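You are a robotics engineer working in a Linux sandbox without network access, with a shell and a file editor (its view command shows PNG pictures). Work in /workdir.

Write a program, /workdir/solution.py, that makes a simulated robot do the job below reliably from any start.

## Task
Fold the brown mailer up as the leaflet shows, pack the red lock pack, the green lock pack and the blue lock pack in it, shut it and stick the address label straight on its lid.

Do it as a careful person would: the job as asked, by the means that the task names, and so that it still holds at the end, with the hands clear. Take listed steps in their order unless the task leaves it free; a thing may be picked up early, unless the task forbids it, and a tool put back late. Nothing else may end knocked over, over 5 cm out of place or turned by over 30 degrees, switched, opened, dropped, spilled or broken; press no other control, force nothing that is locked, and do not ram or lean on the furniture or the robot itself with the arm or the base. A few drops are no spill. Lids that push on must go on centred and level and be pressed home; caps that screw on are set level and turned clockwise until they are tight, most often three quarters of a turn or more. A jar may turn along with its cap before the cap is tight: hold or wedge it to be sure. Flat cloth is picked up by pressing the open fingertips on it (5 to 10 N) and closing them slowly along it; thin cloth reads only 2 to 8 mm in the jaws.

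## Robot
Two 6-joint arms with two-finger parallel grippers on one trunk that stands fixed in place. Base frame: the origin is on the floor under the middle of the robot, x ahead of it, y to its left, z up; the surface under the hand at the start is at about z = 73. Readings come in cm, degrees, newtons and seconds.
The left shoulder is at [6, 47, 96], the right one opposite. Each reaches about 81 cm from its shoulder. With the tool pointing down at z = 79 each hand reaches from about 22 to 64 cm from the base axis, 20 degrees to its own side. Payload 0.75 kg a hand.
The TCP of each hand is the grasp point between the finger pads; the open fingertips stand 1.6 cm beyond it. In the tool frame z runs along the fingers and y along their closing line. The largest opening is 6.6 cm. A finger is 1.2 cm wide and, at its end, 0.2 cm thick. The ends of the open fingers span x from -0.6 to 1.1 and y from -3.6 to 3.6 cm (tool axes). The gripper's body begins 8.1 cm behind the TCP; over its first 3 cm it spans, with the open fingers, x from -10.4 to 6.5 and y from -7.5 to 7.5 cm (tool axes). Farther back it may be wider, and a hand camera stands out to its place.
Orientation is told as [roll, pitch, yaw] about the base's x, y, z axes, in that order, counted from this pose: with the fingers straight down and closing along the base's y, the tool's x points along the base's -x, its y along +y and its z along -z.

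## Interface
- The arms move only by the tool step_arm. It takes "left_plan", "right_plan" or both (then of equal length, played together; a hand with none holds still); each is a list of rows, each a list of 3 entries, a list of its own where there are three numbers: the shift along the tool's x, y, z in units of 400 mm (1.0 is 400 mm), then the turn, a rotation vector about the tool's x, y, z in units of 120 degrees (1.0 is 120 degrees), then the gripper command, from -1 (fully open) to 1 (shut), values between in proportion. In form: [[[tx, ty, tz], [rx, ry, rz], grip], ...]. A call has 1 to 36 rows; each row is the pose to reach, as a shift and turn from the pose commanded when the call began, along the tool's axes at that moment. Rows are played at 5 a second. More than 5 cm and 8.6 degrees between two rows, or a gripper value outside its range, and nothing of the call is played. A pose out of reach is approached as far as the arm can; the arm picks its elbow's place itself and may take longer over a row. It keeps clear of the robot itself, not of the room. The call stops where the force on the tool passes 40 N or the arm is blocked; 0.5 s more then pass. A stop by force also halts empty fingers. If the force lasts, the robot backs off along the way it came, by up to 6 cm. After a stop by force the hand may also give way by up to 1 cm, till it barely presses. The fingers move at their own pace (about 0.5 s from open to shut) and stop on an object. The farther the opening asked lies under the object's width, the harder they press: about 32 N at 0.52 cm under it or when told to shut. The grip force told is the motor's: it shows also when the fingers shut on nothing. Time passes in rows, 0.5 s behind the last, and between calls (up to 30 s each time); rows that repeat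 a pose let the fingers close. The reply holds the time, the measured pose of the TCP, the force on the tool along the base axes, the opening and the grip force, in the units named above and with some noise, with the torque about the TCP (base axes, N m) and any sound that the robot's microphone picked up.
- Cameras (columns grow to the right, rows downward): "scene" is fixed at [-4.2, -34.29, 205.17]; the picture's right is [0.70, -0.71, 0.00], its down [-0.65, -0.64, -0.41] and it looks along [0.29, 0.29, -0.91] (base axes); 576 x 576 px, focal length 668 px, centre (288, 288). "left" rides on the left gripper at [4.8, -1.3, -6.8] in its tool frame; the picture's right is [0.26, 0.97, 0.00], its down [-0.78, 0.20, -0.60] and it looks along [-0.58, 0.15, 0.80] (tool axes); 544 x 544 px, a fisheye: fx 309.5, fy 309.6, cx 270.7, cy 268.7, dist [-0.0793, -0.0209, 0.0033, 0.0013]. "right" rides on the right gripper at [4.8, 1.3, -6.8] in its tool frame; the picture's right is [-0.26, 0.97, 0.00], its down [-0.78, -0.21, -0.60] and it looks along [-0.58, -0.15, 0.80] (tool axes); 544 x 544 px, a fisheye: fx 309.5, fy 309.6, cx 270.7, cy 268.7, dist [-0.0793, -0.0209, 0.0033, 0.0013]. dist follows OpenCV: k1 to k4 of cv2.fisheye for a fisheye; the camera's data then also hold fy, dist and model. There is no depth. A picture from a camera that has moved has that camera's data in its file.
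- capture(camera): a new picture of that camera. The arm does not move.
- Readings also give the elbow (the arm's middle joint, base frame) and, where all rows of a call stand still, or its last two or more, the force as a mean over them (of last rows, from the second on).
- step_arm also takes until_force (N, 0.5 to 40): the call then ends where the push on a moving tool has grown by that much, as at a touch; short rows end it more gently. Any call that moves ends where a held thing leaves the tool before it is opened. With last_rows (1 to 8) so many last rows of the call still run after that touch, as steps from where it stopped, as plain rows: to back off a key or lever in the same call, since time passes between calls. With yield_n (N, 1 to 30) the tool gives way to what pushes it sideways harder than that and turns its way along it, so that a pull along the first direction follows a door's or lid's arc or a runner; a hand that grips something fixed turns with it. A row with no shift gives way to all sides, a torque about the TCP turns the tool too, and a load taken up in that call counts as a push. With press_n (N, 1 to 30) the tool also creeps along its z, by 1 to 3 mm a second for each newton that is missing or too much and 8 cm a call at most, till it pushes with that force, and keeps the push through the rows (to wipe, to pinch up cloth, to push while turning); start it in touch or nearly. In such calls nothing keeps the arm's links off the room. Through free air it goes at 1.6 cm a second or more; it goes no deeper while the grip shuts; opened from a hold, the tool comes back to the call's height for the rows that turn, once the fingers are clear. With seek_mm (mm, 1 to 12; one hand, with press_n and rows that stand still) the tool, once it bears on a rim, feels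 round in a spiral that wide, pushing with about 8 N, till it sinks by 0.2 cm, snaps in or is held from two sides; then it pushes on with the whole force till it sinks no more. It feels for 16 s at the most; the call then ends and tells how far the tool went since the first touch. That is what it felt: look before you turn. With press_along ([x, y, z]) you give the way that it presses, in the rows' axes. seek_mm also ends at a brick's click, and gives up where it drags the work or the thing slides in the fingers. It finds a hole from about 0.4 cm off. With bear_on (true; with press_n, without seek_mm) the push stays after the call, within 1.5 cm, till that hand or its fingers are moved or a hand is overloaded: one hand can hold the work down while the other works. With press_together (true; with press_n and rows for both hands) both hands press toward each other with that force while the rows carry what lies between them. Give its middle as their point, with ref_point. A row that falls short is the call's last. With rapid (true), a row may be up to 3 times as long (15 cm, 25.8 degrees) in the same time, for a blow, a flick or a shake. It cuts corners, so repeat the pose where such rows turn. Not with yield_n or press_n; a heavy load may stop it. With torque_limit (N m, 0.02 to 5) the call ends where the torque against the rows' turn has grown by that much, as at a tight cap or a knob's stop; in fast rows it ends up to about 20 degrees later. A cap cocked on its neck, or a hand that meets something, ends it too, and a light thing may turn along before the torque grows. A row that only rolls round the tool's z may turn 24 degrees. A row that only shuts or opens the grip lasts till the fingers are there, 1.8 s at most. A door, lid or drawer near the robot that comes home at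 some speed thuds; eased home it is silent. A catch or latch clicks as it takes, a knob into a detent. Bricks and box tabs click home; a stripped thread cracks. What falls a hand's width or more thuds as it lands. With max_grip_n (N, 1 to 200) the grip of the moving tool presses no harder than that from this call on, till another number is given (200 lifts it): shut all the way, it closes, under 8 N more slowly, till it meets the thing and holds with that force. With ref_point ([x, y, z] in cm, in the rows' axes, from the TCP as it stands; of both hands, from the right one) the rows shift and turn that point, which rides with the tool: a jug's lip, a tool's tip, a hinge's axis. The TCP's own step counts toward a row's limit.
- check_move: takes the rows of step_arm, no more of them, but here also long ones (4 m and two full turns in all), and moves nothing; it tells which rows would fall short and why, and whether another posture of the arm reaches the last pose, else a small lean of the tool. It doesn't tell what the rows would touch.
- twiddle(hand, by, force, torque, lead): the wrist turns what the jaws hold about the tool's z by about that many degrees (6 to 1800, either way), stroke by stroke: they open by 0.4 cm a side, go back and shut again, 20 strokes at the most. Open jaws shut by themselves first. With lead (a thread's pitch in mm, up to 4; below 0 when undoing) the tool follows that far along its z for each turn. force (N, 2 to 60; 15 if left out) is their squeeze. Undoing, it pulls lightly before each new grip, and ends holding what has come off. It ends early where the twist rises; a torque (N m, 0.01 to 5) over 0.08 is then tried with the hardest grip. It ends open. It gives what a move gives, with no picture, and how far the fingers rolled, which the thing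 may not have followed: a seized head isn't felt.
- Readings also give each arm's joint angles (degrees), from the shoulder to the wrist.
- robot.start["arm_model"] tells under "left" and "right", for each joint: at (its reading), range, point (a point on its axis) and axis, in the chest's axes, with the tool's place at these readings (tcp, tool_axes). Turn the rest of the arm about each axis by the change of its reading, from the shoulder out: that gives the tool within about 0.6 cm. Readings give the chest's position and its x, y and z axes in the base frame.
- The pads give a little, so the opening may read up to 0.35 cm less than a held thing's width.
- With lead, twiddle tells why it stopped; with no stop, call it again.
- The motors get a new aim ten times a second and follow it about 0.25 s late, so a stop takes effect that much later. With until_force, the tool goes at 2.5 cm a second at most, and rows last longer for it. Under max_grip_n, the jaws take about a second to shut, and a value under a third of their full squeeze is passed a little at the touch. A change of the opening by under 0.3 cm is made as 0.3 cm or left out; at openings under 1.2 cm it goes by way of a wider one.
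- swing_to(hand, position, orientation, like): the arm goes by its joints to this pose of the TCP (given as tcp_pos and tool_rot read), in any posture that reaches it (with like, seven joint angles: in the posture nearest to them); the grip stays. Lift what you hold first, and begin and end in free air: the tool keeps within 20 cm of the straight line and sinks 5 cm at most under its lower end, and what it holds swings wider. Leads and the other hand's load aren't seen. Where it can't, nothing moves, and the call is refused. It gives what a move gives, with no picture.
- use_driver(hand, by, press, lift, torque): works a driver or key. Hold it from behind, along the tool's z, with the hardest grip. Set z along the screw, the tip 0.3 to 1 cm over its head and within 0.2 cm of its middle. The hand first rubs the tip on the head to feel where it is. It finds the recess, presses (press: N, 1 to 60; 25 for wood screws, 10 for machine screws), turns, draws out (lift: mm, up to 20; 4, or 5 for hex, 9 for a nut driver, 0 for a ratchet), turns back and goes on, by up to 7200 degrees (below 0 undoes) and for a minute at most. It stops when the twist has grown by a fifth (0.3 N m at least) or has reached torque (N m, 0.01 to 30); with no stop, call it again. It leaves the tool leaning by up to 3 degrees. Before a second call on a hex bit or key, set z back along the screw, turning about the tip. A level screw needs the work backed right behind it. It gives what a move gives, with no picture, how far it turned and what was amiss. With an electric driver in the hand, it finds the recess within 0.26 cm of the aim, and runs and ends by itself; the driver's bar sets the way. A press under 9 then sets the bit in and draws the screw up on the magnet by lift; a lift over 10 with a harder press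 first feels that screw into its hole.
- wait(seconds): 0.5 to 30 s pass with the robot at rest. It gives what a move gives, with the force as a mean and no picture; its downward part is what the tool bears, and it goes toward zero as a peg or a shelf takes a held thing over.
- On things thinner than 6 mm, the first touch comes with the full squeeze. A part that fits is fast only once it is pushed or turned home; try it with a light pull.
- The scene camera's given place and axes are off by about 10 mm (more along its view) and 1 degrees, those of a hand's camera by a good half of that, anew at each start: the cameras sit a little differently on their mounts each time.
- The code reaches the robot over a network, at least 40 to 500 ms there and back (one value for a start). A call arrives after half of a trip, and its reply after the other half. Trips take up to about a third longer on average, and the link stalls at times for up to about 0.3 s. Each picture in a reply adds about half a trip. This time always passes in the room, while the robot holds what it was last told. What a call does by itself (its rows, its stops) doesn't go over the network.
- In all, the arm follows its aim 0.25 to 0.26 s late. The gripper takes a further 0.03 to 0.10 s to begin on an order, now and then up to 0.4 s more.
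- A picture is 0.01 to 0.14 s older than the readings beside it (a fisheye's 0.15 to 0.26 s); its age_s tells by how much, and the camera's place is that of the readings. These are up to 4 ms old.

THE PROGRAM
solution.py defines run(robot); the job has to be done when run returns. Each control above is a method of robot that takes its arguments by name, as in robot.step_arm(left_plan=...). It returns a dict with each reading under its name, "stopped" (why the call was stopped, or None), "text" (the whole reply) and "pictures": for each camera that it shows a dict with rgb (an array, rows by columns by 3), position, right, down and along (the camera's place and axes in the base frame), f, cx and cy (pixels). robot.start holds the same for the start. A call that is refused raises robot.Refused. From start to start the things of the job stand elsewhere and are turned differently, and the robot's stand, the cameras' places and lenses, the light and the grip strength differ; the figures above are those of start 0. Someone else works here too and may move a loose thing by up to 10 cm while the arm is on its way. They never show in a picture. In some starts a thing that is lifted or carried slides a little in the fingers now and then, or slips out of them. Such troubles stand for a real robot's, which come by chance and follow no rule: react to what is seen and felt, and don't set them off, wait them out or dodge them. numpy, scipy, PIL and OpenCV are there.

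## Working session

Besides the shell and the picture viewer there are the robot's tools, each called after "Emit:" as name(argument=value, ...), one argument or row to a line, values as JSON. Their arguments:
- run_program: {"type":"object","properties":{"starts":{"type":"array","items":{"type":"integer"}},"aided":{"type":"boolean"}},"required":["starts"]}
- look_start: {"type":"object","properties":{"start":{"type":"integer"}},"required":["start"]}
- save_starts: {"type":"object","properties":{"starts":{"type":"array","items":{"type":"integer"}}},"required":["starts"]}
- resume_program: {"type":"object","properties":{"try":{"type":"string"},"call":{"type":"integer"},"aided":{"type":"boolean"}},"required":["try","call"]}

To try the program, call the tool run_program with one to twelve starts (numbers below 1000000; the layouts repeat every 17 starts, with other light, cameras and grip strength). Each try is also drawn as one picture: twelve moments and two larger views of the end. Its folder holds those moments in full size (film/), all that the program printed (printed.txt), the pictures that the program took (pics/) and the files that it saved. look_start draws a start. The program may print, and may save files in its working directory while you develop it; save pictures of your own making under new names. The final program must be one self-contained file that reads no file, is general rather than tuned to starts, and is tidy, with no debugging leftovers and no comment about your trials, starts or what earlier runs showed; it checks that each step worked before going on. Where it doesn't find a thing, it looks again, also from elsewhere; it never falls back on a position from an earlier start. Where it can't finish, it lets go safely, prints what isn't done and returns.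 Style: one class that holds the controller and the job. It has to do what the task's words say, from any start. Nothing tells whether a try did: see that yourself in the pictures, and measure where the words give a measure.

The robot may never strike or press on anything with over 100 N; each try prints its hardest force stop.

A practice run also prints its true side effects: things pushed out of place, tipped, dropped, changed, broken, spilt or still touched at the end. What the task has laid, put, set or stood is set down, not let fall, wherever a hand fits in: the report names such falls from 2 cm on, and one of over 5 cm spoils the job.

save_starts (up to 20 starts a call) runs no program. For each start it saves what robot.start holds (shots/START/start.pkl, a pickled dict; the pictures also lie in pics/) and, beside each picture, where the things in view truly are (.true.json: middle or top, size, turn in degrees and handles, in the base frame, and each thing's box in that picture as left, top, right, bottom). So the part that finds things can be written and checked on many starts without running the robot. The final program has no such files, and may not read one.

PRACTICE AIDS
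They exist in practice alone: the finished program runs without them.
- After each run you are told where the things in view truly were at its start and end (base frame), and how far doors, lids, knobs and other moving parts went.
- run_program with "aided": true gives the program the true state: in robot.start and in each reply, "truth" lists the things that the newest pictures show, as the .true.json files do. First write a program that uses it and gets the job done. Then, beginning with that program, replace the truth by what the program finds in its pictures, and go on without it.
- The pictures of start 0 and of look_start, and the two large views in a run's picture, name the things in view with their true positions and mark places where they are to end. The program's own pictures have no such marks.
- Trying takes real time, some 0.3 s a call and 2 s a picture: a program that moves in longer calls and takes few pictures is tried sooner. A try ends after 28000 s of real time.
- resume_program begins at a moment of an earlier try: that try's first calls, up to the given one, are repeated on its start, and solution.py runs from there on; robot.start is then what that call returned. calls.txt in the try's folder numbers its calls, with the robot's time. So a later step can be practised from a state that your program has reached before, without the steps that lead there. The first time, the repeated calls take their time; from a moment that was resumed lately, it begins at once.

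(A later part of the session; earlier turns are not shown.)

View /workdir/tmp/a.png

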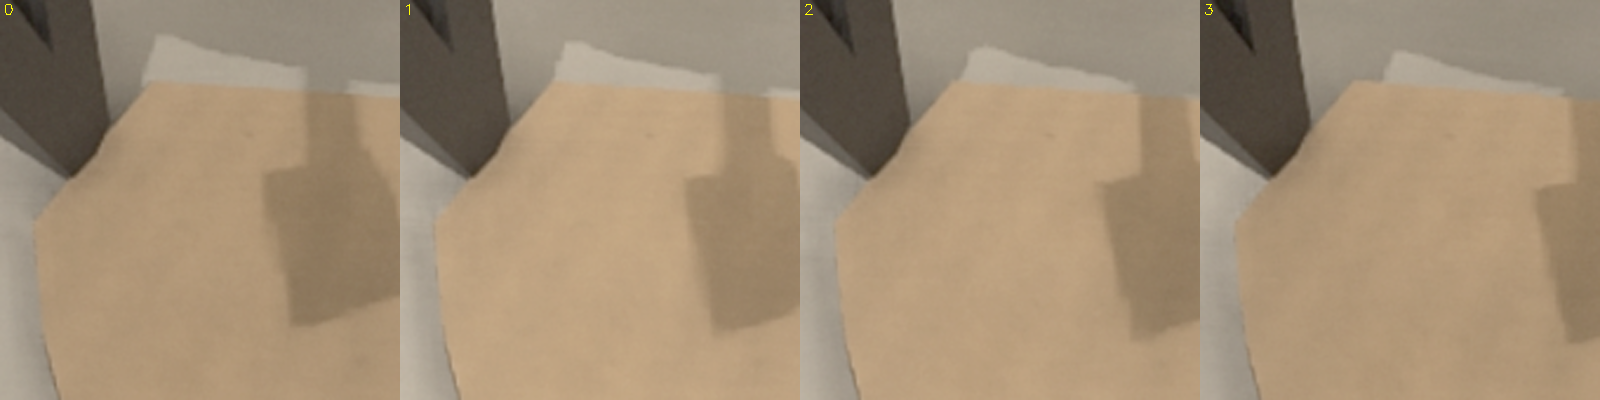

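```bash
cd /workdir && wc -l src/*.py lib/*.py && cat src/00_head.py src/10_motion.py
```

```text
   136 src/00_head.py
   202 src/10_motion.py
   288 src/20_vision.py
    66 src/25_things.py
    46 src/30_hands.py
   116 src/40_packs.py
    46 src/50_fold.py
   114 lib/base.py
    24 lib/cam.py
    38 lib/chk.py
    98 lib/dev.py
    50 lib/fit0.py
   900 lib/job.py
    26 lib/view.py
  2150 total
"""Fold the brown mailer, pack the three lock packs, shut it and label it.

Lengths are in cm and angles in degrees. A pose is a 4 x 4 matrix. The box frame lies
on the table under the middle of the mailer's base, with X toward the lid and Y to the
left. Hand poses in it are written for either hand alike, with Y toward that hand's side.
"""
import cv2
import numpy as np
from scipy.ndimage import gaussian_filter, map_coordinates
from scipy.optimize import least_squares
from scipy.spatial import ConvexHull
from scipy.spatial.transform import Rotation

SIDE = {'left': 1, 'right': -1}
OTHER = {'left': 'right', 'right': 'left'}
TABLE = 73.0
CARD = 0.3
OPEN = 6.6
PACK = np.array([7.2, 4.8, 2.0])
COLOURS = ('red', 'green', 'blue')
JOINTS = [0, 1, 3, 4, 5, 6]
PLAY = np.array([0.14, 0.76, 0.48, 0.15, 0.2, 0.13])  # how far friction lets each joint trail
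STIFFNESS = np.array([130, 500, 500, 140, 140, 60])  # of each joint, in N cm a degree
DOWN = np.diag([-1.0, 1.0, -1.0])
UP = np.array([0.0, 0.0, 1.0])


def turn(vector):
    return Rotation.from_rotvec(np.array(vector, float), degrees=True).as_matrix()


def turn_of(rotation):
    return Rotation.from_matrix(rotation).as_rotvec(degrees=True)


def tool_axes(angles):
    return Rotation.from_euler('xyz', angles, degrees=True).as_matrix() @ DOWN


def frame(rotation=None, origin=(0, 0, 0)):
    pose = np.eye(4)
    if rotation is not None:
        pose[:3, :3] = rotation
    pose[:3, 3] = origin
    return pose


def on_table(x, y, yaw):
    return frame(turn([0, 0, yaw]), [x, y, TABLE])


FLOOR = on_table(0, 0, 0)


def heading(pose):
    return np.degrees(np.arctan2(pose[1, 0], pose[0, 0]))


def inverse(pose):
    return frame(pose[:3, :3].T, -pose[:3, :3].T @ pose[:3, 3])


def carry(pose, points):
    return np.asarray(points, float) @ pose[:3, :3].T + pose[:3, 3]


def unit(vectors):
    vectors = np.asarray(vectors, float)
    return vectors / (np.linalg.norm(vectors, axis=-1, keepdims=True) + 1e-12)


def between(a, b, share):
    swing = turn(share * turn_of(a[:3, :3].T @ b[:3, :3]))
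    return frame(a[:3, :3] @ swing, a[:3, 3] + share * (b[:3, 3] - a[:3, 3]))


def apart(a, b):
    """Distance and angle between two poses."""
    return np.linalg.norm(a[:3, 3] - b[:3, 3]), np.linalg.norm(turn_of(a[:3, :3].T @ b[:3, :3]))


def sin(angle):
    return np.sin(np.radians(angle))


def cos(angle):
    return np.cos(np.radians(angle))


def corners(size):
    """The corners of a block that stands on the origin."""
    return np.array([[x, y, z] for x in (-0.5, 0.5) for y in (-0.5, 0.5) for z in (0, 1)]) * size


def outside(outline, points):
    """How far each point lies outside the convex hull of an outline in the plane (below 0: inside)."""
    sides = ConvexHull(outline[:, :2]).equations
    return (points[..., :2] @ sides[:, :2].T + sides[:, 2]).max(-1)


def blank_panels():
    """The flat blank. Each panel: parent, crease's distance, outward direction, outline."""
    def both(half):
        return half + [(x, -y) for x, y in half[::-1]]

    ear = [(6.3, 9), (6.3, 14.2), (6.6, 14.45), (10.55, 14.45), (11.95, 12.1), (12.1, 9)]
    wing = [(12.5, 8.2), (13.1, 10), (14.2, 11.35), (15.6, 12.45), (17.5, 13.6), (21.1, 13.6), (23.05, 8.2)]
    inner = [(-5.7, 16.3), (-5.5, 22.55), (-4.3, 22.55), (-4.1, 22.85), (-2.2, 22.85), (-1.9, 22.55)]
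    inner += [(-x, y) for x, y in inner[::-1]]
    panels = {
        'base': (None, 0, (0, 0), both([(-5.9, 9.33), (5.9, 9.33)])),
        'front': ('base', 5.9, (-1, 0), both([(-11.0, 0.01), (-12.2, 1.3), (-12.2, 9), (-5.9, 9)])),
        'back': ('base', 5.9, (1, 0), both([(5.9, 9), (12.2, 9)])),
        'lid': ('back', 12.2, (1, 0), both([(12.2, 8.2), (23.7, 8.2)])),
        'tuck': ('lid', 23.7, (1, 0), both([(23.7, 7.75), (27.4, 7.75), (28.8, 7.2), (29.35, 5.8)])),
    }
    for side, s in SIDE.items():
        for name, parent, crease, outline in (
                ('front ear', 'front', 9.0, [(-x, y) for x, y in ear]),
                ('back ear', 'back', 9.0, ear),
                ('wing', 'lid', 8.2, wing),
                ('outer', 'base', 9.33, [(-6.05, 9.33), (-6.05, 15.64), (6.05, 15.64), (6.05, 9.33)]),
                ('top', f'{side} outer', 15.64, [(-6.05, 15.64), (-5.7, 16.3), (5.7, 16.3), (6.05, 15.64)]),
                ('inner', f'{side} top', 16.3, inner)):
            panels[f'{side} {name}'] = (parent, crease, (0, s), [(x, s * y) for x, y in outline])
    return panels


PANELS = blank_panels()
NAMES = list(PANELS)


class Failed(Exception):
    """A step could not be done."""


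class MailerJob:
    """Drives the two arms through the job and watches the work with the hand cameras."""

    def __init__(self, robot):
        self.robot = robot
        self.now = robot.start
        self.chain, self.mount, self.sent, self.aim, self.width = {}, {}, {}, {}, {}
        self.offset = {hand: np.zeros(6) for hand in SIDE}  # true joint angles less the read ones
        self.sag = {hand: 0.2 * np.eye(6)[1] for hand in SIDE}  # where the joints rest beside their command
        self.slack = {hand: np.zeros(6) for hand in SIDE}  # the side of its play each joint is driven on
        self.force = {hand: np.zeros(3) for hand in SIDE}  # what each fingertip is meant to push with
        self.bend = {hand: np.zeros(6) for hand in SIDE}  # how far that force bends the joints
        self.mount_error = {hand: frame() for hand in SIDE}
        self.grey = {}
        self.box = on_table(28, 0, 0)
        self.fold = dict.fromkeys(NAMES, 0.0)
        self.packs = {}
        self.prepare_blank()
        for hand in SIDE:
            self.chain[hand] = self.read_chain(robot.start['arm_model'][hand])
            self.mount[hand] = inverse(self.read_pose(hand)) @ self.camera_pose(robot.start['pictures'][hand])
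            self.width[hand] = OPEN
            self.sent[hand] = self.read_pose(hand)
            self.aim[hand] = self.joints(hand)

    # ------------------------------------------------------------------ arms

    def read_chain(self, model):
        axes = unit(np.array(model['axis'])[JOINTS])
        chest = np.array(self.now['chest position'])
        tool = Rotation.from_matrix(np.array(model['tool_axes']).T).as_matrix()
        return dict(zero=np.array(model['at'])[JOINTS], limits=np.array(model['range'])[JOINTS],
                    points=np.array(model['point'])[JOINTS] + chest, axes=axes,
                    cross=np.array([np.cross(np.eye(3), axis) for axis in axes]),
                    tool=frame(tool, np.array(model['tcp']) + chest))

    def forward(self, hand, joints, jacobian=False):
        chain = self.chain[hand]
        rotation, origin, points, axes = np.eye(3), np.zeros(3), [], []
        for point, axis, cross, angle in zip(chain['points'], chain['axes'], chain['cross'], joints - chain['zero']):
            points.append(rotation @ point + origin)
            axes.append(rotation @ axis)
            step = np.eye(3) + sin(angle) * cross + (1 - cos(angle)) * cross @ cross
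            origin = origin + rotation @ (point - step @ point)
            rotation = rotation @ step
        pose = frame(rotation, origin) @ chain['tool']
        if not jacobian:
            return pose
        return pose, np.vstack([np.cross(axes, pose[:3, 3] - np.array(points)).T, np.transpose(axes)])

    def solve(self, hand, goal, joints):
        """Joint angles for a tool pose, as near to it as the arm gets."""
        limits = self.chain[hand]['limits']
        low = limits[:, 0] + self.offset[hand] + [2, 2, 10, 2, 2, 2]
        high = limits[:, 1] + self.offset[hand] - 1.5
        weight = np.array([1, 1, 1, 12, 12, 12])
        for _ in range(40):
            pose, jacobian = self.forward(hand, joints, True)
            miss = np.r_[goal[:3, 3] - pose[:3, 3], np.radians(turn_of(goal[:3, :3] @ pose[:3, :3].T))] * weight
            jacobian = jacobian * weight[:, None]
            pull = jacobian.T @ miss
            jacobian[:, ((joints <= low) & (pull < 0)) | ((joints >= high) & (pull > 0))] = 0
            step = np.degrees(np.linalg.solve(jacobian.T @ jacobian + 0.3 * np.eye(6), jacobian.T @ miss))
            joints = np.clip(joints + step * min(1, 15 / (np.abs(step).max() + 1e-9)), low, high)
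            if np.abs(step).max() < 0.01:
                break
        return joints

    def read_pose(self, hand):
        return frame(tool_axes(self.now[hand + '_tool_rot']), self.now[hand + '_tcp_pos'])

    def joints(self, hand, pose=None):
        """The joint angles as read, refined by the finer reading of the tool's pose."""
        goal = self.read_pose(hand) if pose is None else pose
        joints = np.array(self.now[hand + '_joint angles'])[JOINTS]
        weight = np.array([1, 1, 1, 20, 20, 20])
        for _ in range(4):
            pose, jacobian = self.forward(hand, joints, True)
            miss = np.r_[goal[:3, 3] - pose[:3, 3], np.radians(turn_of(goal[:3, :3] @ pose[:3, :3].T))] * weight
            jacobian = jacobian * weight[:, None]
            joints = joints + np.degrees(np.linalg.solve(jacobian.T @ jacobian + np.eye(6), jacobian.T @ miss))
        return joints

    def tool(self, hand):
        """Where the tool truly is."""
        return self.forward(hand, self.joints(hand) + self.offset[hand])

    def aimed(self, hand):
        """Where the tool was last meant to be."""
        return self.forward(hand, self.aim[hand] + self.offset[hand])

    def move(self, left=None, right=None, pace=3.0, touching=False, rest=0, **options):
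        """Take the hands through their waypoints, each (pose, opening, force); False if that was cut short.

        In free air the way starts from the measured pose, and what is missed at its end
        corrects the estimate of the sag.
        """
        ways = {hand: way if isinstance(way, list) else [way]
                for hand, way in (('left', left), ('right', right)) if way is not None}
        if not touching:
            self.restart(ways)
        last = {hand: (self.aimed(hand), self.width[hand], self.force[hand]) for hand in ways}
        rows = []
        for index in range(max(map(len, ways.values()))):
            goal = {hand: way[min(index, len(way) - 1)] for hand, way in ways.items()}
            gaps = np.array([[*apart(last[hand][0], goal[hand][0]), np.linalg.norm(goal[hand][2] - last[hand][2])]
                             for hand in ways])
            count = max(1, int(np.ceil((gaps / [pace, min(7.0, 6 * pace), 4.0]).max() - 0.02)))
            for share in np.arange(1, count + 1) / count:
                rows.append({})
                for hand in ways:
                    width, force = (a + share * (b - a) for a, b in zip(last[hand][1:], goal[hand][1:]))
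                    rows[-1][hand] = self.lead(hand, between(last[hand][0], goal[hand][0], share), force), width
            last = goal
        done = self.play(rows + rows[-1:] * rest, **options)
        if not done:
            self.restart(ways)
        elif not touching:
            for hand in ways:
                miss = np.clip(self.joints(hand) - self.aim[hand], -1, 1)
                self.sag[hand] = np.clip(self.sag[hand] + 0.25 * miss * np.abs(self.slack[hand]), -2, 2)
        return done

    def restart(self, hands):
        for hand in hands:
            self.aim[hand], self.force[hand], self.bend[hand] = self.joints(hand), np.zeros(3), np.zeros(6)

    def lead(self, hand, pose, force):
        """The command that brings the tool from its last aim to this true pose, pushing with this force.

        The joints are led by what the force bends them and by their friction's play.
        """
        joints = self.solve(hand, pose, self.aim[hand] + self.offset[hand]) - self.offset[hand]
        bend = self.forward(hand, joints, True)[1].T @ np.r_[force, np.cross(1.6 * pose[:3, 2], force)] / STIFFNESS
        step = joints + bend - self.aim[hand] - self.bend[hand]
        self.slack[hand] = np.clip(self.slack[hand] + step / 0.1, -1, 1)
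        self.aim[hand], self.force[hand], self.bend[hand] = joints, force, bend
        lever = np.linalg.norm((pose[:3, 3] - 12 * pose[:3, 2] - self.chain[hand]['points'][1])[:2]) / 50
        shoulder = np.eye(6)[1] * (lever - 0.8)  # the shoulder sags and sticks more, the farther the arm reaches
        return self.forward(hand, joints + bend - self.sag[hand] - shoulder + (PLAY + 0.55 * shoulder) * self.slack[hand])

    def play(self, rows, **options):
        """Send rows of {hand: (command, opening)}, split to the limits of step_arm."""
        last, steps = {hand: self.sent[hand] for hand in rows[0]}, []
        for row in rows:
            gaps = np.array([apart(last[hand], row[hand][0]) for hand in row])
            count = max(1, int(np.ceil((gaps / [4.8, 8.4]).max())))
            steps += [{hand: (between(last[hand], pose, (k + 1) / count), width) for hand, (pose, width) in row.items()}
                      for k in range(count)]
            last = {hand: row[hand][0] for hand in row}
        for first in range(0, len(steps), 36):
            part, plans = steps[first:first + 36], {}
            for hand in last:
                shifts = [(inverse(self.sent[hand]) @ row[hand][0], row[hand][1]) for row in part]
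                plans[hand + '_plan'] = [[(shift[:3, 3] / 40).tolist(), (turn_of(shift[:3, :3]) / 120).tolist(),
                                          float(np.clip(1 - 2 * width / OPEN, -1, 1))] for shift, width in shifts]
            self.now = self.robot.step_arm(**plans, **options)
            short = [hand for hand in last if self.now['stopped'] or f'{hand} hand out of reach' in self.now['text']]
            for hand in last:
                self.sent[hand] = self.read_pose(hand) if hand in short else part[-1][hand][0]
                self.width[hand] = part[-1][hand][1]
            if short:
                return False
        return True

    def go(self, left=None, right=None, within=0.25, **options):
        """Move through free air, then take up what the hands still miss."""
        ways = {hand: way if isinstance(way, list) else [way]
                for hand, way in (('left', left), ('right', right)) if way is not None}
        done = self.move(**ways, **options)
        for _ in range(2):
            off = {hand: way[-1] for hand, way in ways.items() if apart(self.tool(hand), self.aimed(hand))[0] > within}
            if done and off:
                done = self.move(**off)
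        return done

    def grip(self, hand, width, **options):
        self.play([{hand: (self.sent[hand], width)}] * 3, **options)

    def tip(self, hand, point, angles, width=0.0, finger=0, place=None, force=(0, 0, 0)):
        """The waypoint that puts a fingertip on a point of the box frame (Y toward this hand's side).

        The angles are the right hand's roll, pitch and yaw; the left hand mirrors them. Finger -1
        is the one on the hand's own side at no yaw, 1 the other, 0 the middle between them.
        """
        s = -SIDE[hand]
        rotation = tool_axes([s * angles[0], angles[1], s * angles[2]])
        end = [0.25, s * finger * (width / 2 + 0.1), 1.6]
        pose = frame(rotation, np.array(point, float) * [1, -s, 1] - rotation @ end)
        place = self.box if place is None else place
        return place @ pose, width, place[:3, :3] @ np.multiply(force, [1, -s, 1])

    def tip_at(self, hand, finger=0):
        """Where that fingertip is, in the same terms."""
        s = -SIDE[hand]
        end = [0.25, s * finger * (self.now[hand + '_width'] / 2 + 0.1), 1.6]
        return carry(inverse(self.box) @ self.tool(hand), end) * [1, -s, 1]

    def shifted(self, hand, shift, width=None, force=(0, 0, 0)):
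        """The waypoint that lies this far, in base axes, from the last aim."""
        return frame(None, shift) @ self.aimed(hand), self.width[hand] if width is None else width, np.array(force, float)
```

```bash
cd /workdir && cat src/20_vision.py src/25_things.py
```

```text
    # ------------------------------------------------------------------ pictures

    @staticmethod
    def camera_pose(shot):
        axes = np.stack([shot['right'], shot['down'], shot['along']], 1)
        return frame(Rotation.from_matrix(axes).as_matrix(), shot['position'])

    def picture(self, hand):
        return self.develop(hand, self.robot.capture(camera=hand)['pictures'][hand])

    def develop(self, hand, shot):
        """A view: the picture, its camera's true pose, its colours and what the hands may hide."""
        joints = self.joints(hand, self.camera_pose(shot) @ inverse(self.mount[hand]))
        view = dict(hand=hand, joints=joints, lens=np.array(shot['dist']), rgb=shot['rgb'],
                    focus=np.array([shot['f'], shot['fy']]), centre=np.array([shot['cx'], shot['cy']]))
        self.place_camera(view)
        smooth = np.log(gaussian_filter(shot['rgb'].astype(np.float32), (0.8, 0.8, 0)) + 4)
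        view['light'] = smooth.mean(-1)
        view['hidden'] = self.hidden_by_hands(view)
        tint = np.stack([smooth[..., 0] - smooth[..., 2], smooth[..., 0] - smooth[..., 1]], -1)
        if hand not in self.grey:
            self.grey[hand] = self.table_tint(view, tint)
        warm, red = np.moveaxis(tint - self.grey[hand], -1, 0)
        view['warm'], view['red'] = warm, red
        view['card'] = (np.clip((warm - 0.08) / 0.24, 0, 1) * np.clip((0.62 * warm + 0.14 - red) / 0.08, 0, 1)
                        * np.clip((view['light'] - 2.9) / 0.3, 0, 1))
        return view

    def place_camera(self, view):
        hand = view['hand']
        view['pose'] = self.forward(hand, view['joints'] + self.offset[hand]) @ self.mount[hand] @ self.mount_error[hand]

    def table_tint(self, view, tint):
        """The colour cast of this camera, from the greyer part of what lies on the table."""
        spots = np.array([[x, y, TABLE] for x in range(20, 60) for y in range(-30, 30)])
        pixels = self.project(view, spots)
        clear = (self.sample(view['hidden'], pixels, 1) < 0.5) & (self.sample(view['light'], pixels) > 4.2)
        tints = np.stack([self.sample(tint[..., k], pixels[clear]) for k in range(2)], 1)
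        return np.median(tints[tints[:, 0] < np.percentile(tints[:, 0], 10) + 0.15], axis=0)

    @staticmethod
    def project(view, points, pose=None):
        seen = carry(inverse(view['pose'] if pose is None else pose), points)
        radius = np.hypot(seen[..., 0], seen[..., 1]) + 1e-9
        angle = np.arctan2(radius, seen[..., 2])
        near = np.minimum(angle, 1.3)
        bent = near * np.polyval(np.r_[view['lens'][::-1], 1], near * near) + angle - near
        return view['centre'] + view['focus'] * seen[..., :2] * (bent / radius)[..., None]

    @staticmethod
    def rays(view, pixels):
        """Directions in the base frame along which these pixels look."""
        flat = (np.asarray(pixels, float) - view['centre']) / view['focus']
        bent = np.linalg.norm(flat, axis=-1, keepdims=True) + 1e-9
        angles = np.linspace(0, 1.3, 200)
        angle = np.interp(bent, angles * np.polyval(np.r_[view['lens'][::-1], 1], angles ** 2), angles)
        return np.concatenate([flat / bent * np.sin(angle), np.cos(angle)], -1) @ view['pose'][:3, :3].T

    @staticmethod
    def sample(image, pixels, beyond=0.0):
        return map_coordinates(image, [pixels[..., 1], pixels[..., 0]], order=1, cval=beyond)

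    @staticmethod
    def hand_blocks(width, body=True):
        """The corners of the convex blocks that make up a hand, in its tool frame."""
        def block(*levels):
            return np.array([[x, y, z] for xs, ys, z in levels for x in xs for y in ys])

        blocks = []
        for s in (1, -1):
            tip = ((-0.3, 0.8), s * (width / 2 + np.array([0, 0.2])), 1.6)
            root = ((-2.7, 2.7), s * (width / 2 + np.array([0.4, 2.8])), -5.3)
            slide = ((-2.7, 2.7), s * (width / 2 + np.array([-1.0, 3.6])), -7.8)
            blocks += [block(tip, root), block(root, slide)]
        if body:
            blocks += [block(((-2.5, 2), (-7.6, 7.6), -7.8), ((-2.5, 2), (-7.6, 7.6), -10.6)),
                       block(((2, 6.6), (-3, 3), -6.8), ((2, 6.6), (-3, 3), -10.5)),
                       block(((-11.8, -2), (-2.4, 2.4), -9.2), ((-11.8, -2), (-2.4, 2.4), -14.3)),
                       block(((-3.5, 3.5), (-3.5, 3.5), -10.6), ((-3.5, 3.5), (-3.5, 3.5), -24))]
        return blocks

    def hidden_by_hands(self, view):
        """A mask of what the hands or the robot's platform may cover, and of the picture's dark rim."""
        hand, mask = view['hand'], np.zeros(view['rgb'].shape[:2], np.uint8)
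        own = view['pose'] @ inverse(self.mount[hand] @ self.mount_error[hand])
        blocks = [carry(own, block) for block in self.hand_blocks(self.now[hand + '_width'], body=False)]
        blocks += [carry(self.tool(OTHER[hand]), block) for block in self.hand_blocks(self.now[OTHER[hand] + '_width'])]
        blocks += [np.array([[x, y + dy, z] for x in (8, 18) for dy in (0, 10) for z in (77.5, 83.7)])
                   for y in range(-50, 50, 10)]
        shares = np.linspace(0, 1, 7)[:, None, None, None]
        for block in blocks:
            points = (block[:, None] * shares + block[None] * (1 - shares)).reshape(-1, 3)
            ahead = unit(carry(inverse(view['pose']), points))[:, 2] > 0.25
            if ahead.sum() > 2:
                cv2.fillConvexPoly(mask, cv2.convexHull(self.project(view, points[ahead]).astype(np.int32)), 1)
        rows, columns = np.indices(mask.shape)
        mask[np.hypot(columns - view['centre'][0], rows - view['centre'][1]) > 292] = 1
        return cv2.dilate(mask, np.ones((13, 13), np.uint8)).astype(np.float32)

    # ------------------------------------------------------------------ the mailer in pictures

    def prepare_blank(self):
        """A map of which panel lies where on the flat blank, and sample points along all outlines."""
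        self.panel_map = np.full((1280, 1280), -1, np.int16)
        rim = []
        for index, (_, _, _, outline) in enumerate(PANELS.values()):
            outline = np.array(outline, float)
            cv2.fillPoly(self.panel_map, [np.round((outline[:, ::-1] + 32) * 20).astype(np.int32)], index)
            for a, b in zip(outline, np.roll(outline, -1, 0)):
                length = np.linalg.norm(b - a)
                if length > 1.2:
                    rim += [[index, *(a + (b - a) * share / length), CARD / 2, *(b - a) / length, 0]
                            for share in np.linspace(0.4, length - 0.4, int(length / 0.55))]
        rim = np.array(rim)
        self.rim_panel, self.rim_point, self.rim_along = rim[:, 0].astype(int), rim[:, 1:4], rim[:, 4:]

    @staticmethod
    def panel_poses(box, fold):
        """For each panel, the pose that takes the flat blank's coordinates to where it is."""
        poses = {'base': box}
        for name, (parent, crease, (x, y), _) in list(PANELS.items())[1:]:
            pivot, cross = np.array([x * crease, y * crease, CARD / 2]), np.array([[0, 0, -x], [0, 0, -y], [x, y, 0]])
            rotation = np.eye(3) + sin(fold[name]) * cross + (1 - cos(fold[name])) * cross @ cross
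            poses[name] = poses[parent] @ frame(rotation, pivot - rotation @ pivot)
        return np.array(list(poses.values()))

    def first_hit(self, poses, eye, directions):
        """For each ray, the index of the nearest panel that it meets (-1 for none) and how far off that is."""
        hit, depth = np.full(len(directions), -1), np.full(len(directions), np.inf)
        for index, pose in enumerate(poses):
            start, along = (eye - pose[:3, 3]) @ pose[:3, :3], directions @ pose[:3, :3]
            reach = (CARD / 2 - start[2]) / (along[:, 2] + 1e-9)
            cells = np.clip((start[:2] + reach[:, None] * along[:, :2] + 32) * 20 + 0.5, 0, 1279).astype(int)
            met = (self.panel_map[cells[:, 0], cells[:, 1]] == index) & (reach > 0) & (reach < depth)
            hit[met], depth[met] = index, reach[met]
        return hit, depth

    @staticmethod
    def placed(poses, panels, points):
        return np.einsum('nij,nj->ni', poses[panels, :3, :3], points) + poses[panels, :3, 3]

    def contour(self, view, poses):
        """The card's visible edges: panel, point on the blank, pixel, outward normal, and whether free of card behind."""
        eye, panels = view['pose'][:3, 3], self.rim_panel
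        points = self.placed(poses, panels, self.rim_point)
        along = np.einsum('nij,nj->ni', poses[panels, :3, :3], self.rim_along)
        sight = unit(points - eye)
        across = unit(np.cross(along, sight))
        (one, near), (two, far) = (self.first_hit(poses, eye, unit(sight + s * 0.013 * across)) for s in (1, -1))
        flip = one == panels
        across[flip] *= -1
        beyond, gap = np.where(flip, two, one), np.where(flip, far, near) - np.linalg.norm(points - eye, axis=1)
        normals = poses[:, :3, 2]
        flush = (beyond >= 0) & (np.abs((normals[panels] * normals[beyond]).sum(1)) > 0.93) & (np.abs(gap) < 1.0)
        keep = ((one == panels) != (two == panels)) & ~flush & (gap > -0.8)
        flat = self.rim_point + np.sign((normals[panels] * across).sum(1))[:, None] * [0, 0, CARD / 2]
        points = self.placed(poses, panels, flat)
        pixels = self.project(view, points)
        tangent = unit(self.project(view, points + 0.05 * along) - pixels)
        normal = tangent[:, ::-1] * [1, -1]
        normal *= np.sign(((self.project(view, points + 0.05 * across) - pixels) * normal).sum(1))[:, None]
        keep &= self.sample(view['hidden'], pixels, 1) < 0.5
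        return panels[keep], flat[keep], pixels[keep], normal[keep], beyond[keep] < 0

    def match_edges(self, view, poses, reach):
        """Where the picture shows each predicted edge, searched along its normal."""
        panels, flat, pixels, normal, free = self.contour(view, poses)
        steps = np.arange(-reach - 4, reach + 4.1, 0.5)
        line = pixels[:, None] + steps[:, None] * normal[:, None]
        card, light = self.sample(view['card'], line), self.sample(view['light'], line)
        covered = self.sample(view['hidden'], line, 1) > 0.5
        outline = 0.5 * (card[:, :-16] - card[:, 16:]) * 0.5 + 0.4 * (card[:, 4:-12] - card[:, 12:-4])
        outline += 0.35 * (card[:, 6:-10] - card[:, 10:-6])
        inner = np.minimum(np.abs(light[:, 6:-10] - light[:, 10:-6]) * 4, 1) * np.minimum(card[:, 2:-14], card[:, 14:-2])
        score = np.where(free[:, None], outline, inner) * ~covered[:, 8:-8]
        best = (score * (1 - 0.4 * (steps[8:-8] / reach) ** 2)).argmax(1)
        found = score[np.arange(len(best)), best] > np.where(free, 0.4, 0.25)
        return dict(panels=panels, flat=flat, normal=normal, free=free, found=found,
                    pixels=pixels + steps[8:-8][best][:, None] * normal)

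    def track(self, views, box, fold, loose=None, box_spread=3.0, camera_spread=(0.3, 0.08), reaches=(16, 10, 6, 4, 3)):
        """Fit the box's place, the loose creases (name: spread) and a small error of each camera to the edges.

        Gives the box, the creases, the cameras' poses and the last matches, with how far off each is.
        """
        loose = loose or {}
        spread = np.r_[box_spread * np.array([1, 1, 4]), list(loose.values()),
                       np.tile(np.repeat(camera_spread, 3), len(views))]

        def unpack(x):
            x = x * spread
            angles = {**fold, **{name: fold[name] + change for name, change in zip(loose, x[3:])}}
            errors = x[3 + len(loose):].reshape(-1, 6)
            cameras = [view['pose'] @ frame(turn(e[:3]), e[3:]) for view, e in zip(views, errors)]
            return box @ frame(turn([0, 0, x[2]]), [x[0], x[1], 0]), angles, cameras

        def misses(x):
            place, angles, cameras = unpack(x)
            poses = self.panel_poses(place, angles)
            return np.concatenate([((self.project(view, self.placed(poses, m['panels'], m['flat']), camera)
                                     - m['pixels']) * m['normal']).sum(1)
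                                   for view, camera, m in zip(views, cameras, matches)])

        x = np.zeros(len(spread))
        for reach in reaches:
            place, angles, cameras = unpack(x)
            poses = self.panel_poses(place, angles)
            matches = [self.match_edges({**view, 'pose': camera}, poses, reach) for view, camera in zip(views, cameras)]
            edges = {key: np.concatenate([m[key] for m in matches]) for key in ('panels', 'free', 'found')}
            miss = misses(x)
            slope = np.stack([(misses(x + 1e-3 * step) - miss) * 1e3 for step in np.eye(len(x))], 1)
            scale, step = max(1.0, reach / 4), np.zeros(len(x))
            for _ in range(8):
                weight = edges['found'] * np.where(edges['free'], 1, 0.4) / (1 + ((miss + slope @ step) / scale) ** 2)
                weighted = slope.T * weight / (3 * scale) ** 2
                step = -np.linalg.solve(weighted @ slope + np.eye(len(x)), weighted @ miss + x)
            x = x + step
        edges['miss'] = np.abs(misses(x))
        edges['good'] = edges['found'] & (edges['miss'] < 2)
        return (*unpack(x), edges)

    def search(self, views, fold, around, span, turns, grain):
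        """The place of the box, within a span of a guess, that best covers the brown in the views."""
        poses, probes = self.panel_poses(around, fold), []
        for view in views:
            panels, flat, pixels, normal, free = self.contour({**view, 'hidden': 0 * view['hidden']}, poses)
            take = np.flatnonzero(free)[::max(1, free.sum() // 70)]
            points = self.placed(poses, panels[take], flat[take])
            depth = np.linalg.norm(points - view['pose'][:3, 3], axis=1, keepdims=True)
            outward = unit(self.rays(view, pixels[take] + 2 * normal[take]) - self.rays(view, pixels[take]))
            inside, outside = (carry(inverse(around), points + s * outward * (0.6 * grain + 0.01 * depth)) for s in (-1, 1))
            evidence = np.where(view['hidden'] > 0.5, 0, 2 * view['card'] - 1)
            probes.append((view, gaussian_filter(evidence, 2), inside, outside))
        steps = np.arange(-span, span + 0.01, grain)
        shifts = np.array([[x, y, 0] for x in steps for y in steps])
        best, most = around, -np.inf
        for yaw in turns:
            turned, score = around @ frame(turn([0, 0, yaw])), 0
            for view, evidence, inside, outside in probes:
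                card, clear = (self.sample(evidence, self.project(view, carry(turned, points) + shifts[:, None]))
                               for points in (inside, outside))
                score = score + (card + np.minimum(card, -clear)).sum(1)
            if score.max() > most:
                best, most = frame(None, shifts[score.argmax()]) @ turned, score.max()
        return best

    # ------------------------------------------------------------------ calibration

    def calibrate(self):
        """Find the flat blank, and from views of it the joints' offsets and the cameras' seats."""
        stations = (([33, 17, 92], [0, 10, 0]), ([31, 14, 85], [0, 0, -45]), ([32, 13, 85], [32, 0, 0]),
                    ([33, 17, 85], [0, -25, 90]), ([31, 18, 85], [0, 0, 75]))
        views = []
        for point, angles in stations:
            self.move(**{hand: self.tip(hand, np.subtract(point, TABLE * UP), angles, OPEN, place=FLOOR)
                         for hand in SIDE}, pace=4.0, rest=2)
            views += [self.picture(hand) for hand in SIDE]
        if not self.adjust(views):
            raise Failed('the flat mailer was not found')
        return views

    def adjust(self, views):
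        self.box = self.search(views[:2], self.fold, on_table(28, 0, 5), 18, range(-48, 49, 6), 2.0)
        sightings = []
        for view in views:
            start = self.search([view], self.fold, self.box, 3, range(-9, 10, 3), 0.75)
            _, _, (camera,), edges = self.track([view], start, self.fold, box_spread=1e-3, camera_spread=(3, 1),
                                                reaches=(24, 20, 14, 9, 6, 4, 3))
            if edges['good'].sum() > max(40, 0.4 * len(edges['good'])):
                sightings.append((view, inverse(start) @ camera))
        spread = np.tile([1, 1, 1, 2.5, 1.5, 1.5, 0.5, 0.5, 0.5, 0.35, 0.35, 0.35], 2)

        def misses(x):
            self.box, found = on_table(*x[:3]), []
            for hand, values in zip(SIDE, x[3:].reshape(2, 12)):
                self.offset[hand], self.mount_error[hand] = values[:6], frame(turn(values[6:9]), values[9:])
            for view, seen in sightings:
                self.place_camera(view)
                error = view['pose'] @ inverse(self.box @ seen)
                below = np.r_[view['pose'][:2, 3] + 6 * view['pose'][:2, 2], TABLE]
                found += [*(carry(error, below) - below) / 0.1, *turn_of(error[:3, :3]) / 0.4]
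            return np.r_[found, x[3:] / spread]

        fit = least_squares(misses, np.r_[self.box[:2, 3], heading(self.box), np.zeros(24)], loss='soft_l1')
        errors = np.linalg.norm(misses(fit.x)[:-24].reshape(-1, 6), axis=1)
        return all(sum(view['hand'] == hand and error < 5 for (view, _), error in zip(sightings, errors)) >= 4
                   for hand in SIDE)


    # ------------------------------------------------------------------ packs and label in pictures

    @staticmethod
    def paint(view, colour):
        """Where the picture shows a pack's colour."""
        warm, red = view['warm'], view['red']
        mask = {'red': (red > 0.7) & (warm > 0.7), 'green': (red < -0.4) & (warm - red > 0.1),
                'blue': (warm < -0.55) & (warm - red < -0.25)}[colour]
        mask = (mask & (view['hidden'] < 0.5) & (view['light'] > 2.6)).astype(np.uint8)
        return cv2.morphologyEx(mask, cv2.MORPH_OPEN, np.ones((2, 2), np.uint8), anchor=(0, 0)) & mask

    def on_level(self, view, pixels, height):
        """The points that these pixels show, if they lie this high over the table."""
        eye, rays = view['pose'][:3, 3], self.rays(view, pixels)
        return eye + rays * ((TABLE + height - eye[2]) / np.minimum(rays[..., 2:], -1e-3))

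    def see_pack(self, view, colour, level=0.0):
        """A pack's pose from its outline and how well that is seen, or None."""
        pixels = np.argwhere(self.paint(view, colour))[:, ::-1]
        spots = self.on_level(view, pixels, level + 1.5)
        near = (spots[:, 0] > 14) & (spots[:, 0] < 72) & (spots[:, 1] > -28) & (spots[:, 1] < 44)
        pixels, spots, found = pixels[near], spots[near], []
        while len(pixels) > 40 and len(found) < 3:
            part = np.linalg.norm(spots - np.median(spots[np.linalg.norm(spots - spots[0], axis=1) < 9], 0), axis=1) < 7
            part[0] = True
            if part.sum() > 40:
                found.append(self.fit_pack(view, pixels[part], spots[part].mean(0), level))
            pixels, spots = pixels[~part], spots[~part]
        return max((sight for sight in found if sight[1] > 0), key=lambda sight: sight[1], default=None)

    def fit_pack(self, view, pixels, middle, level):
        def filled(points):
            hull = cv2.convexHull(np.round(points * 8).astype(np.int32))
            return cv2.fillConvexPoly(np.zeros(view['hidden'].shape, np.uint8), hull, 1, shift=3)

        def pose(x):
            return frame(turn([0, 0, x[2]]), [x[0], x[1], TABLE + level])

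        def outline(x):
            return self.project(view, carry(pose(x), corners(PACK)))

        seen, clear = filled(pixels), view['hidden'] < 0.5
        rim = np.argwhere(seen > cv2.erode(seen, np.ones((3, 3), np.uint8)))[::2, ::-1]
        free = self.sample(cv2.dilate(view['hidden'], np.ones((7, 7), np.uint8)), rim) < 0.5

        def misses(x):
            miss = outside(outline(x), rim)
            return np.r_[np.where(free, miss, np.maximum(miss, 0)), 0.3 * (x[:2] - middle[:2])]

        x = min((least_squares(misses, [*middle[:2], yaw], loss='soft_l1', x_scale=[1, 1, 15], max_nfev=20)
                 for yaw in (0, 60, 120)), key=lambda fit: fit.cost).x
        model = filled(outline(x))
        overlap = (seen & model)[clear].sum() / max(1, (seen | model)[clear].sum())
        shown = model[clear].sum() / max(1, model.sum())
        return pose(x), (overlap > 0.78 and shown > 0.5) * overlap * shown ** 3 * np.sqrt(model.sum())

    def see_packs(self, views, colours=COLOURS):
        """Note the best sighting of each pack in these views; gives the colours that were seen."""
        seen = []
        for colour in colours:
            sights = [sight for sight in (self.see_pack(view, colour) for view in views) if sight]
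            if sights:
                self.packs[colour] = max(sights, key=lambda sight: sight[1])[0]
                seen.append(colour)
        return seen
```

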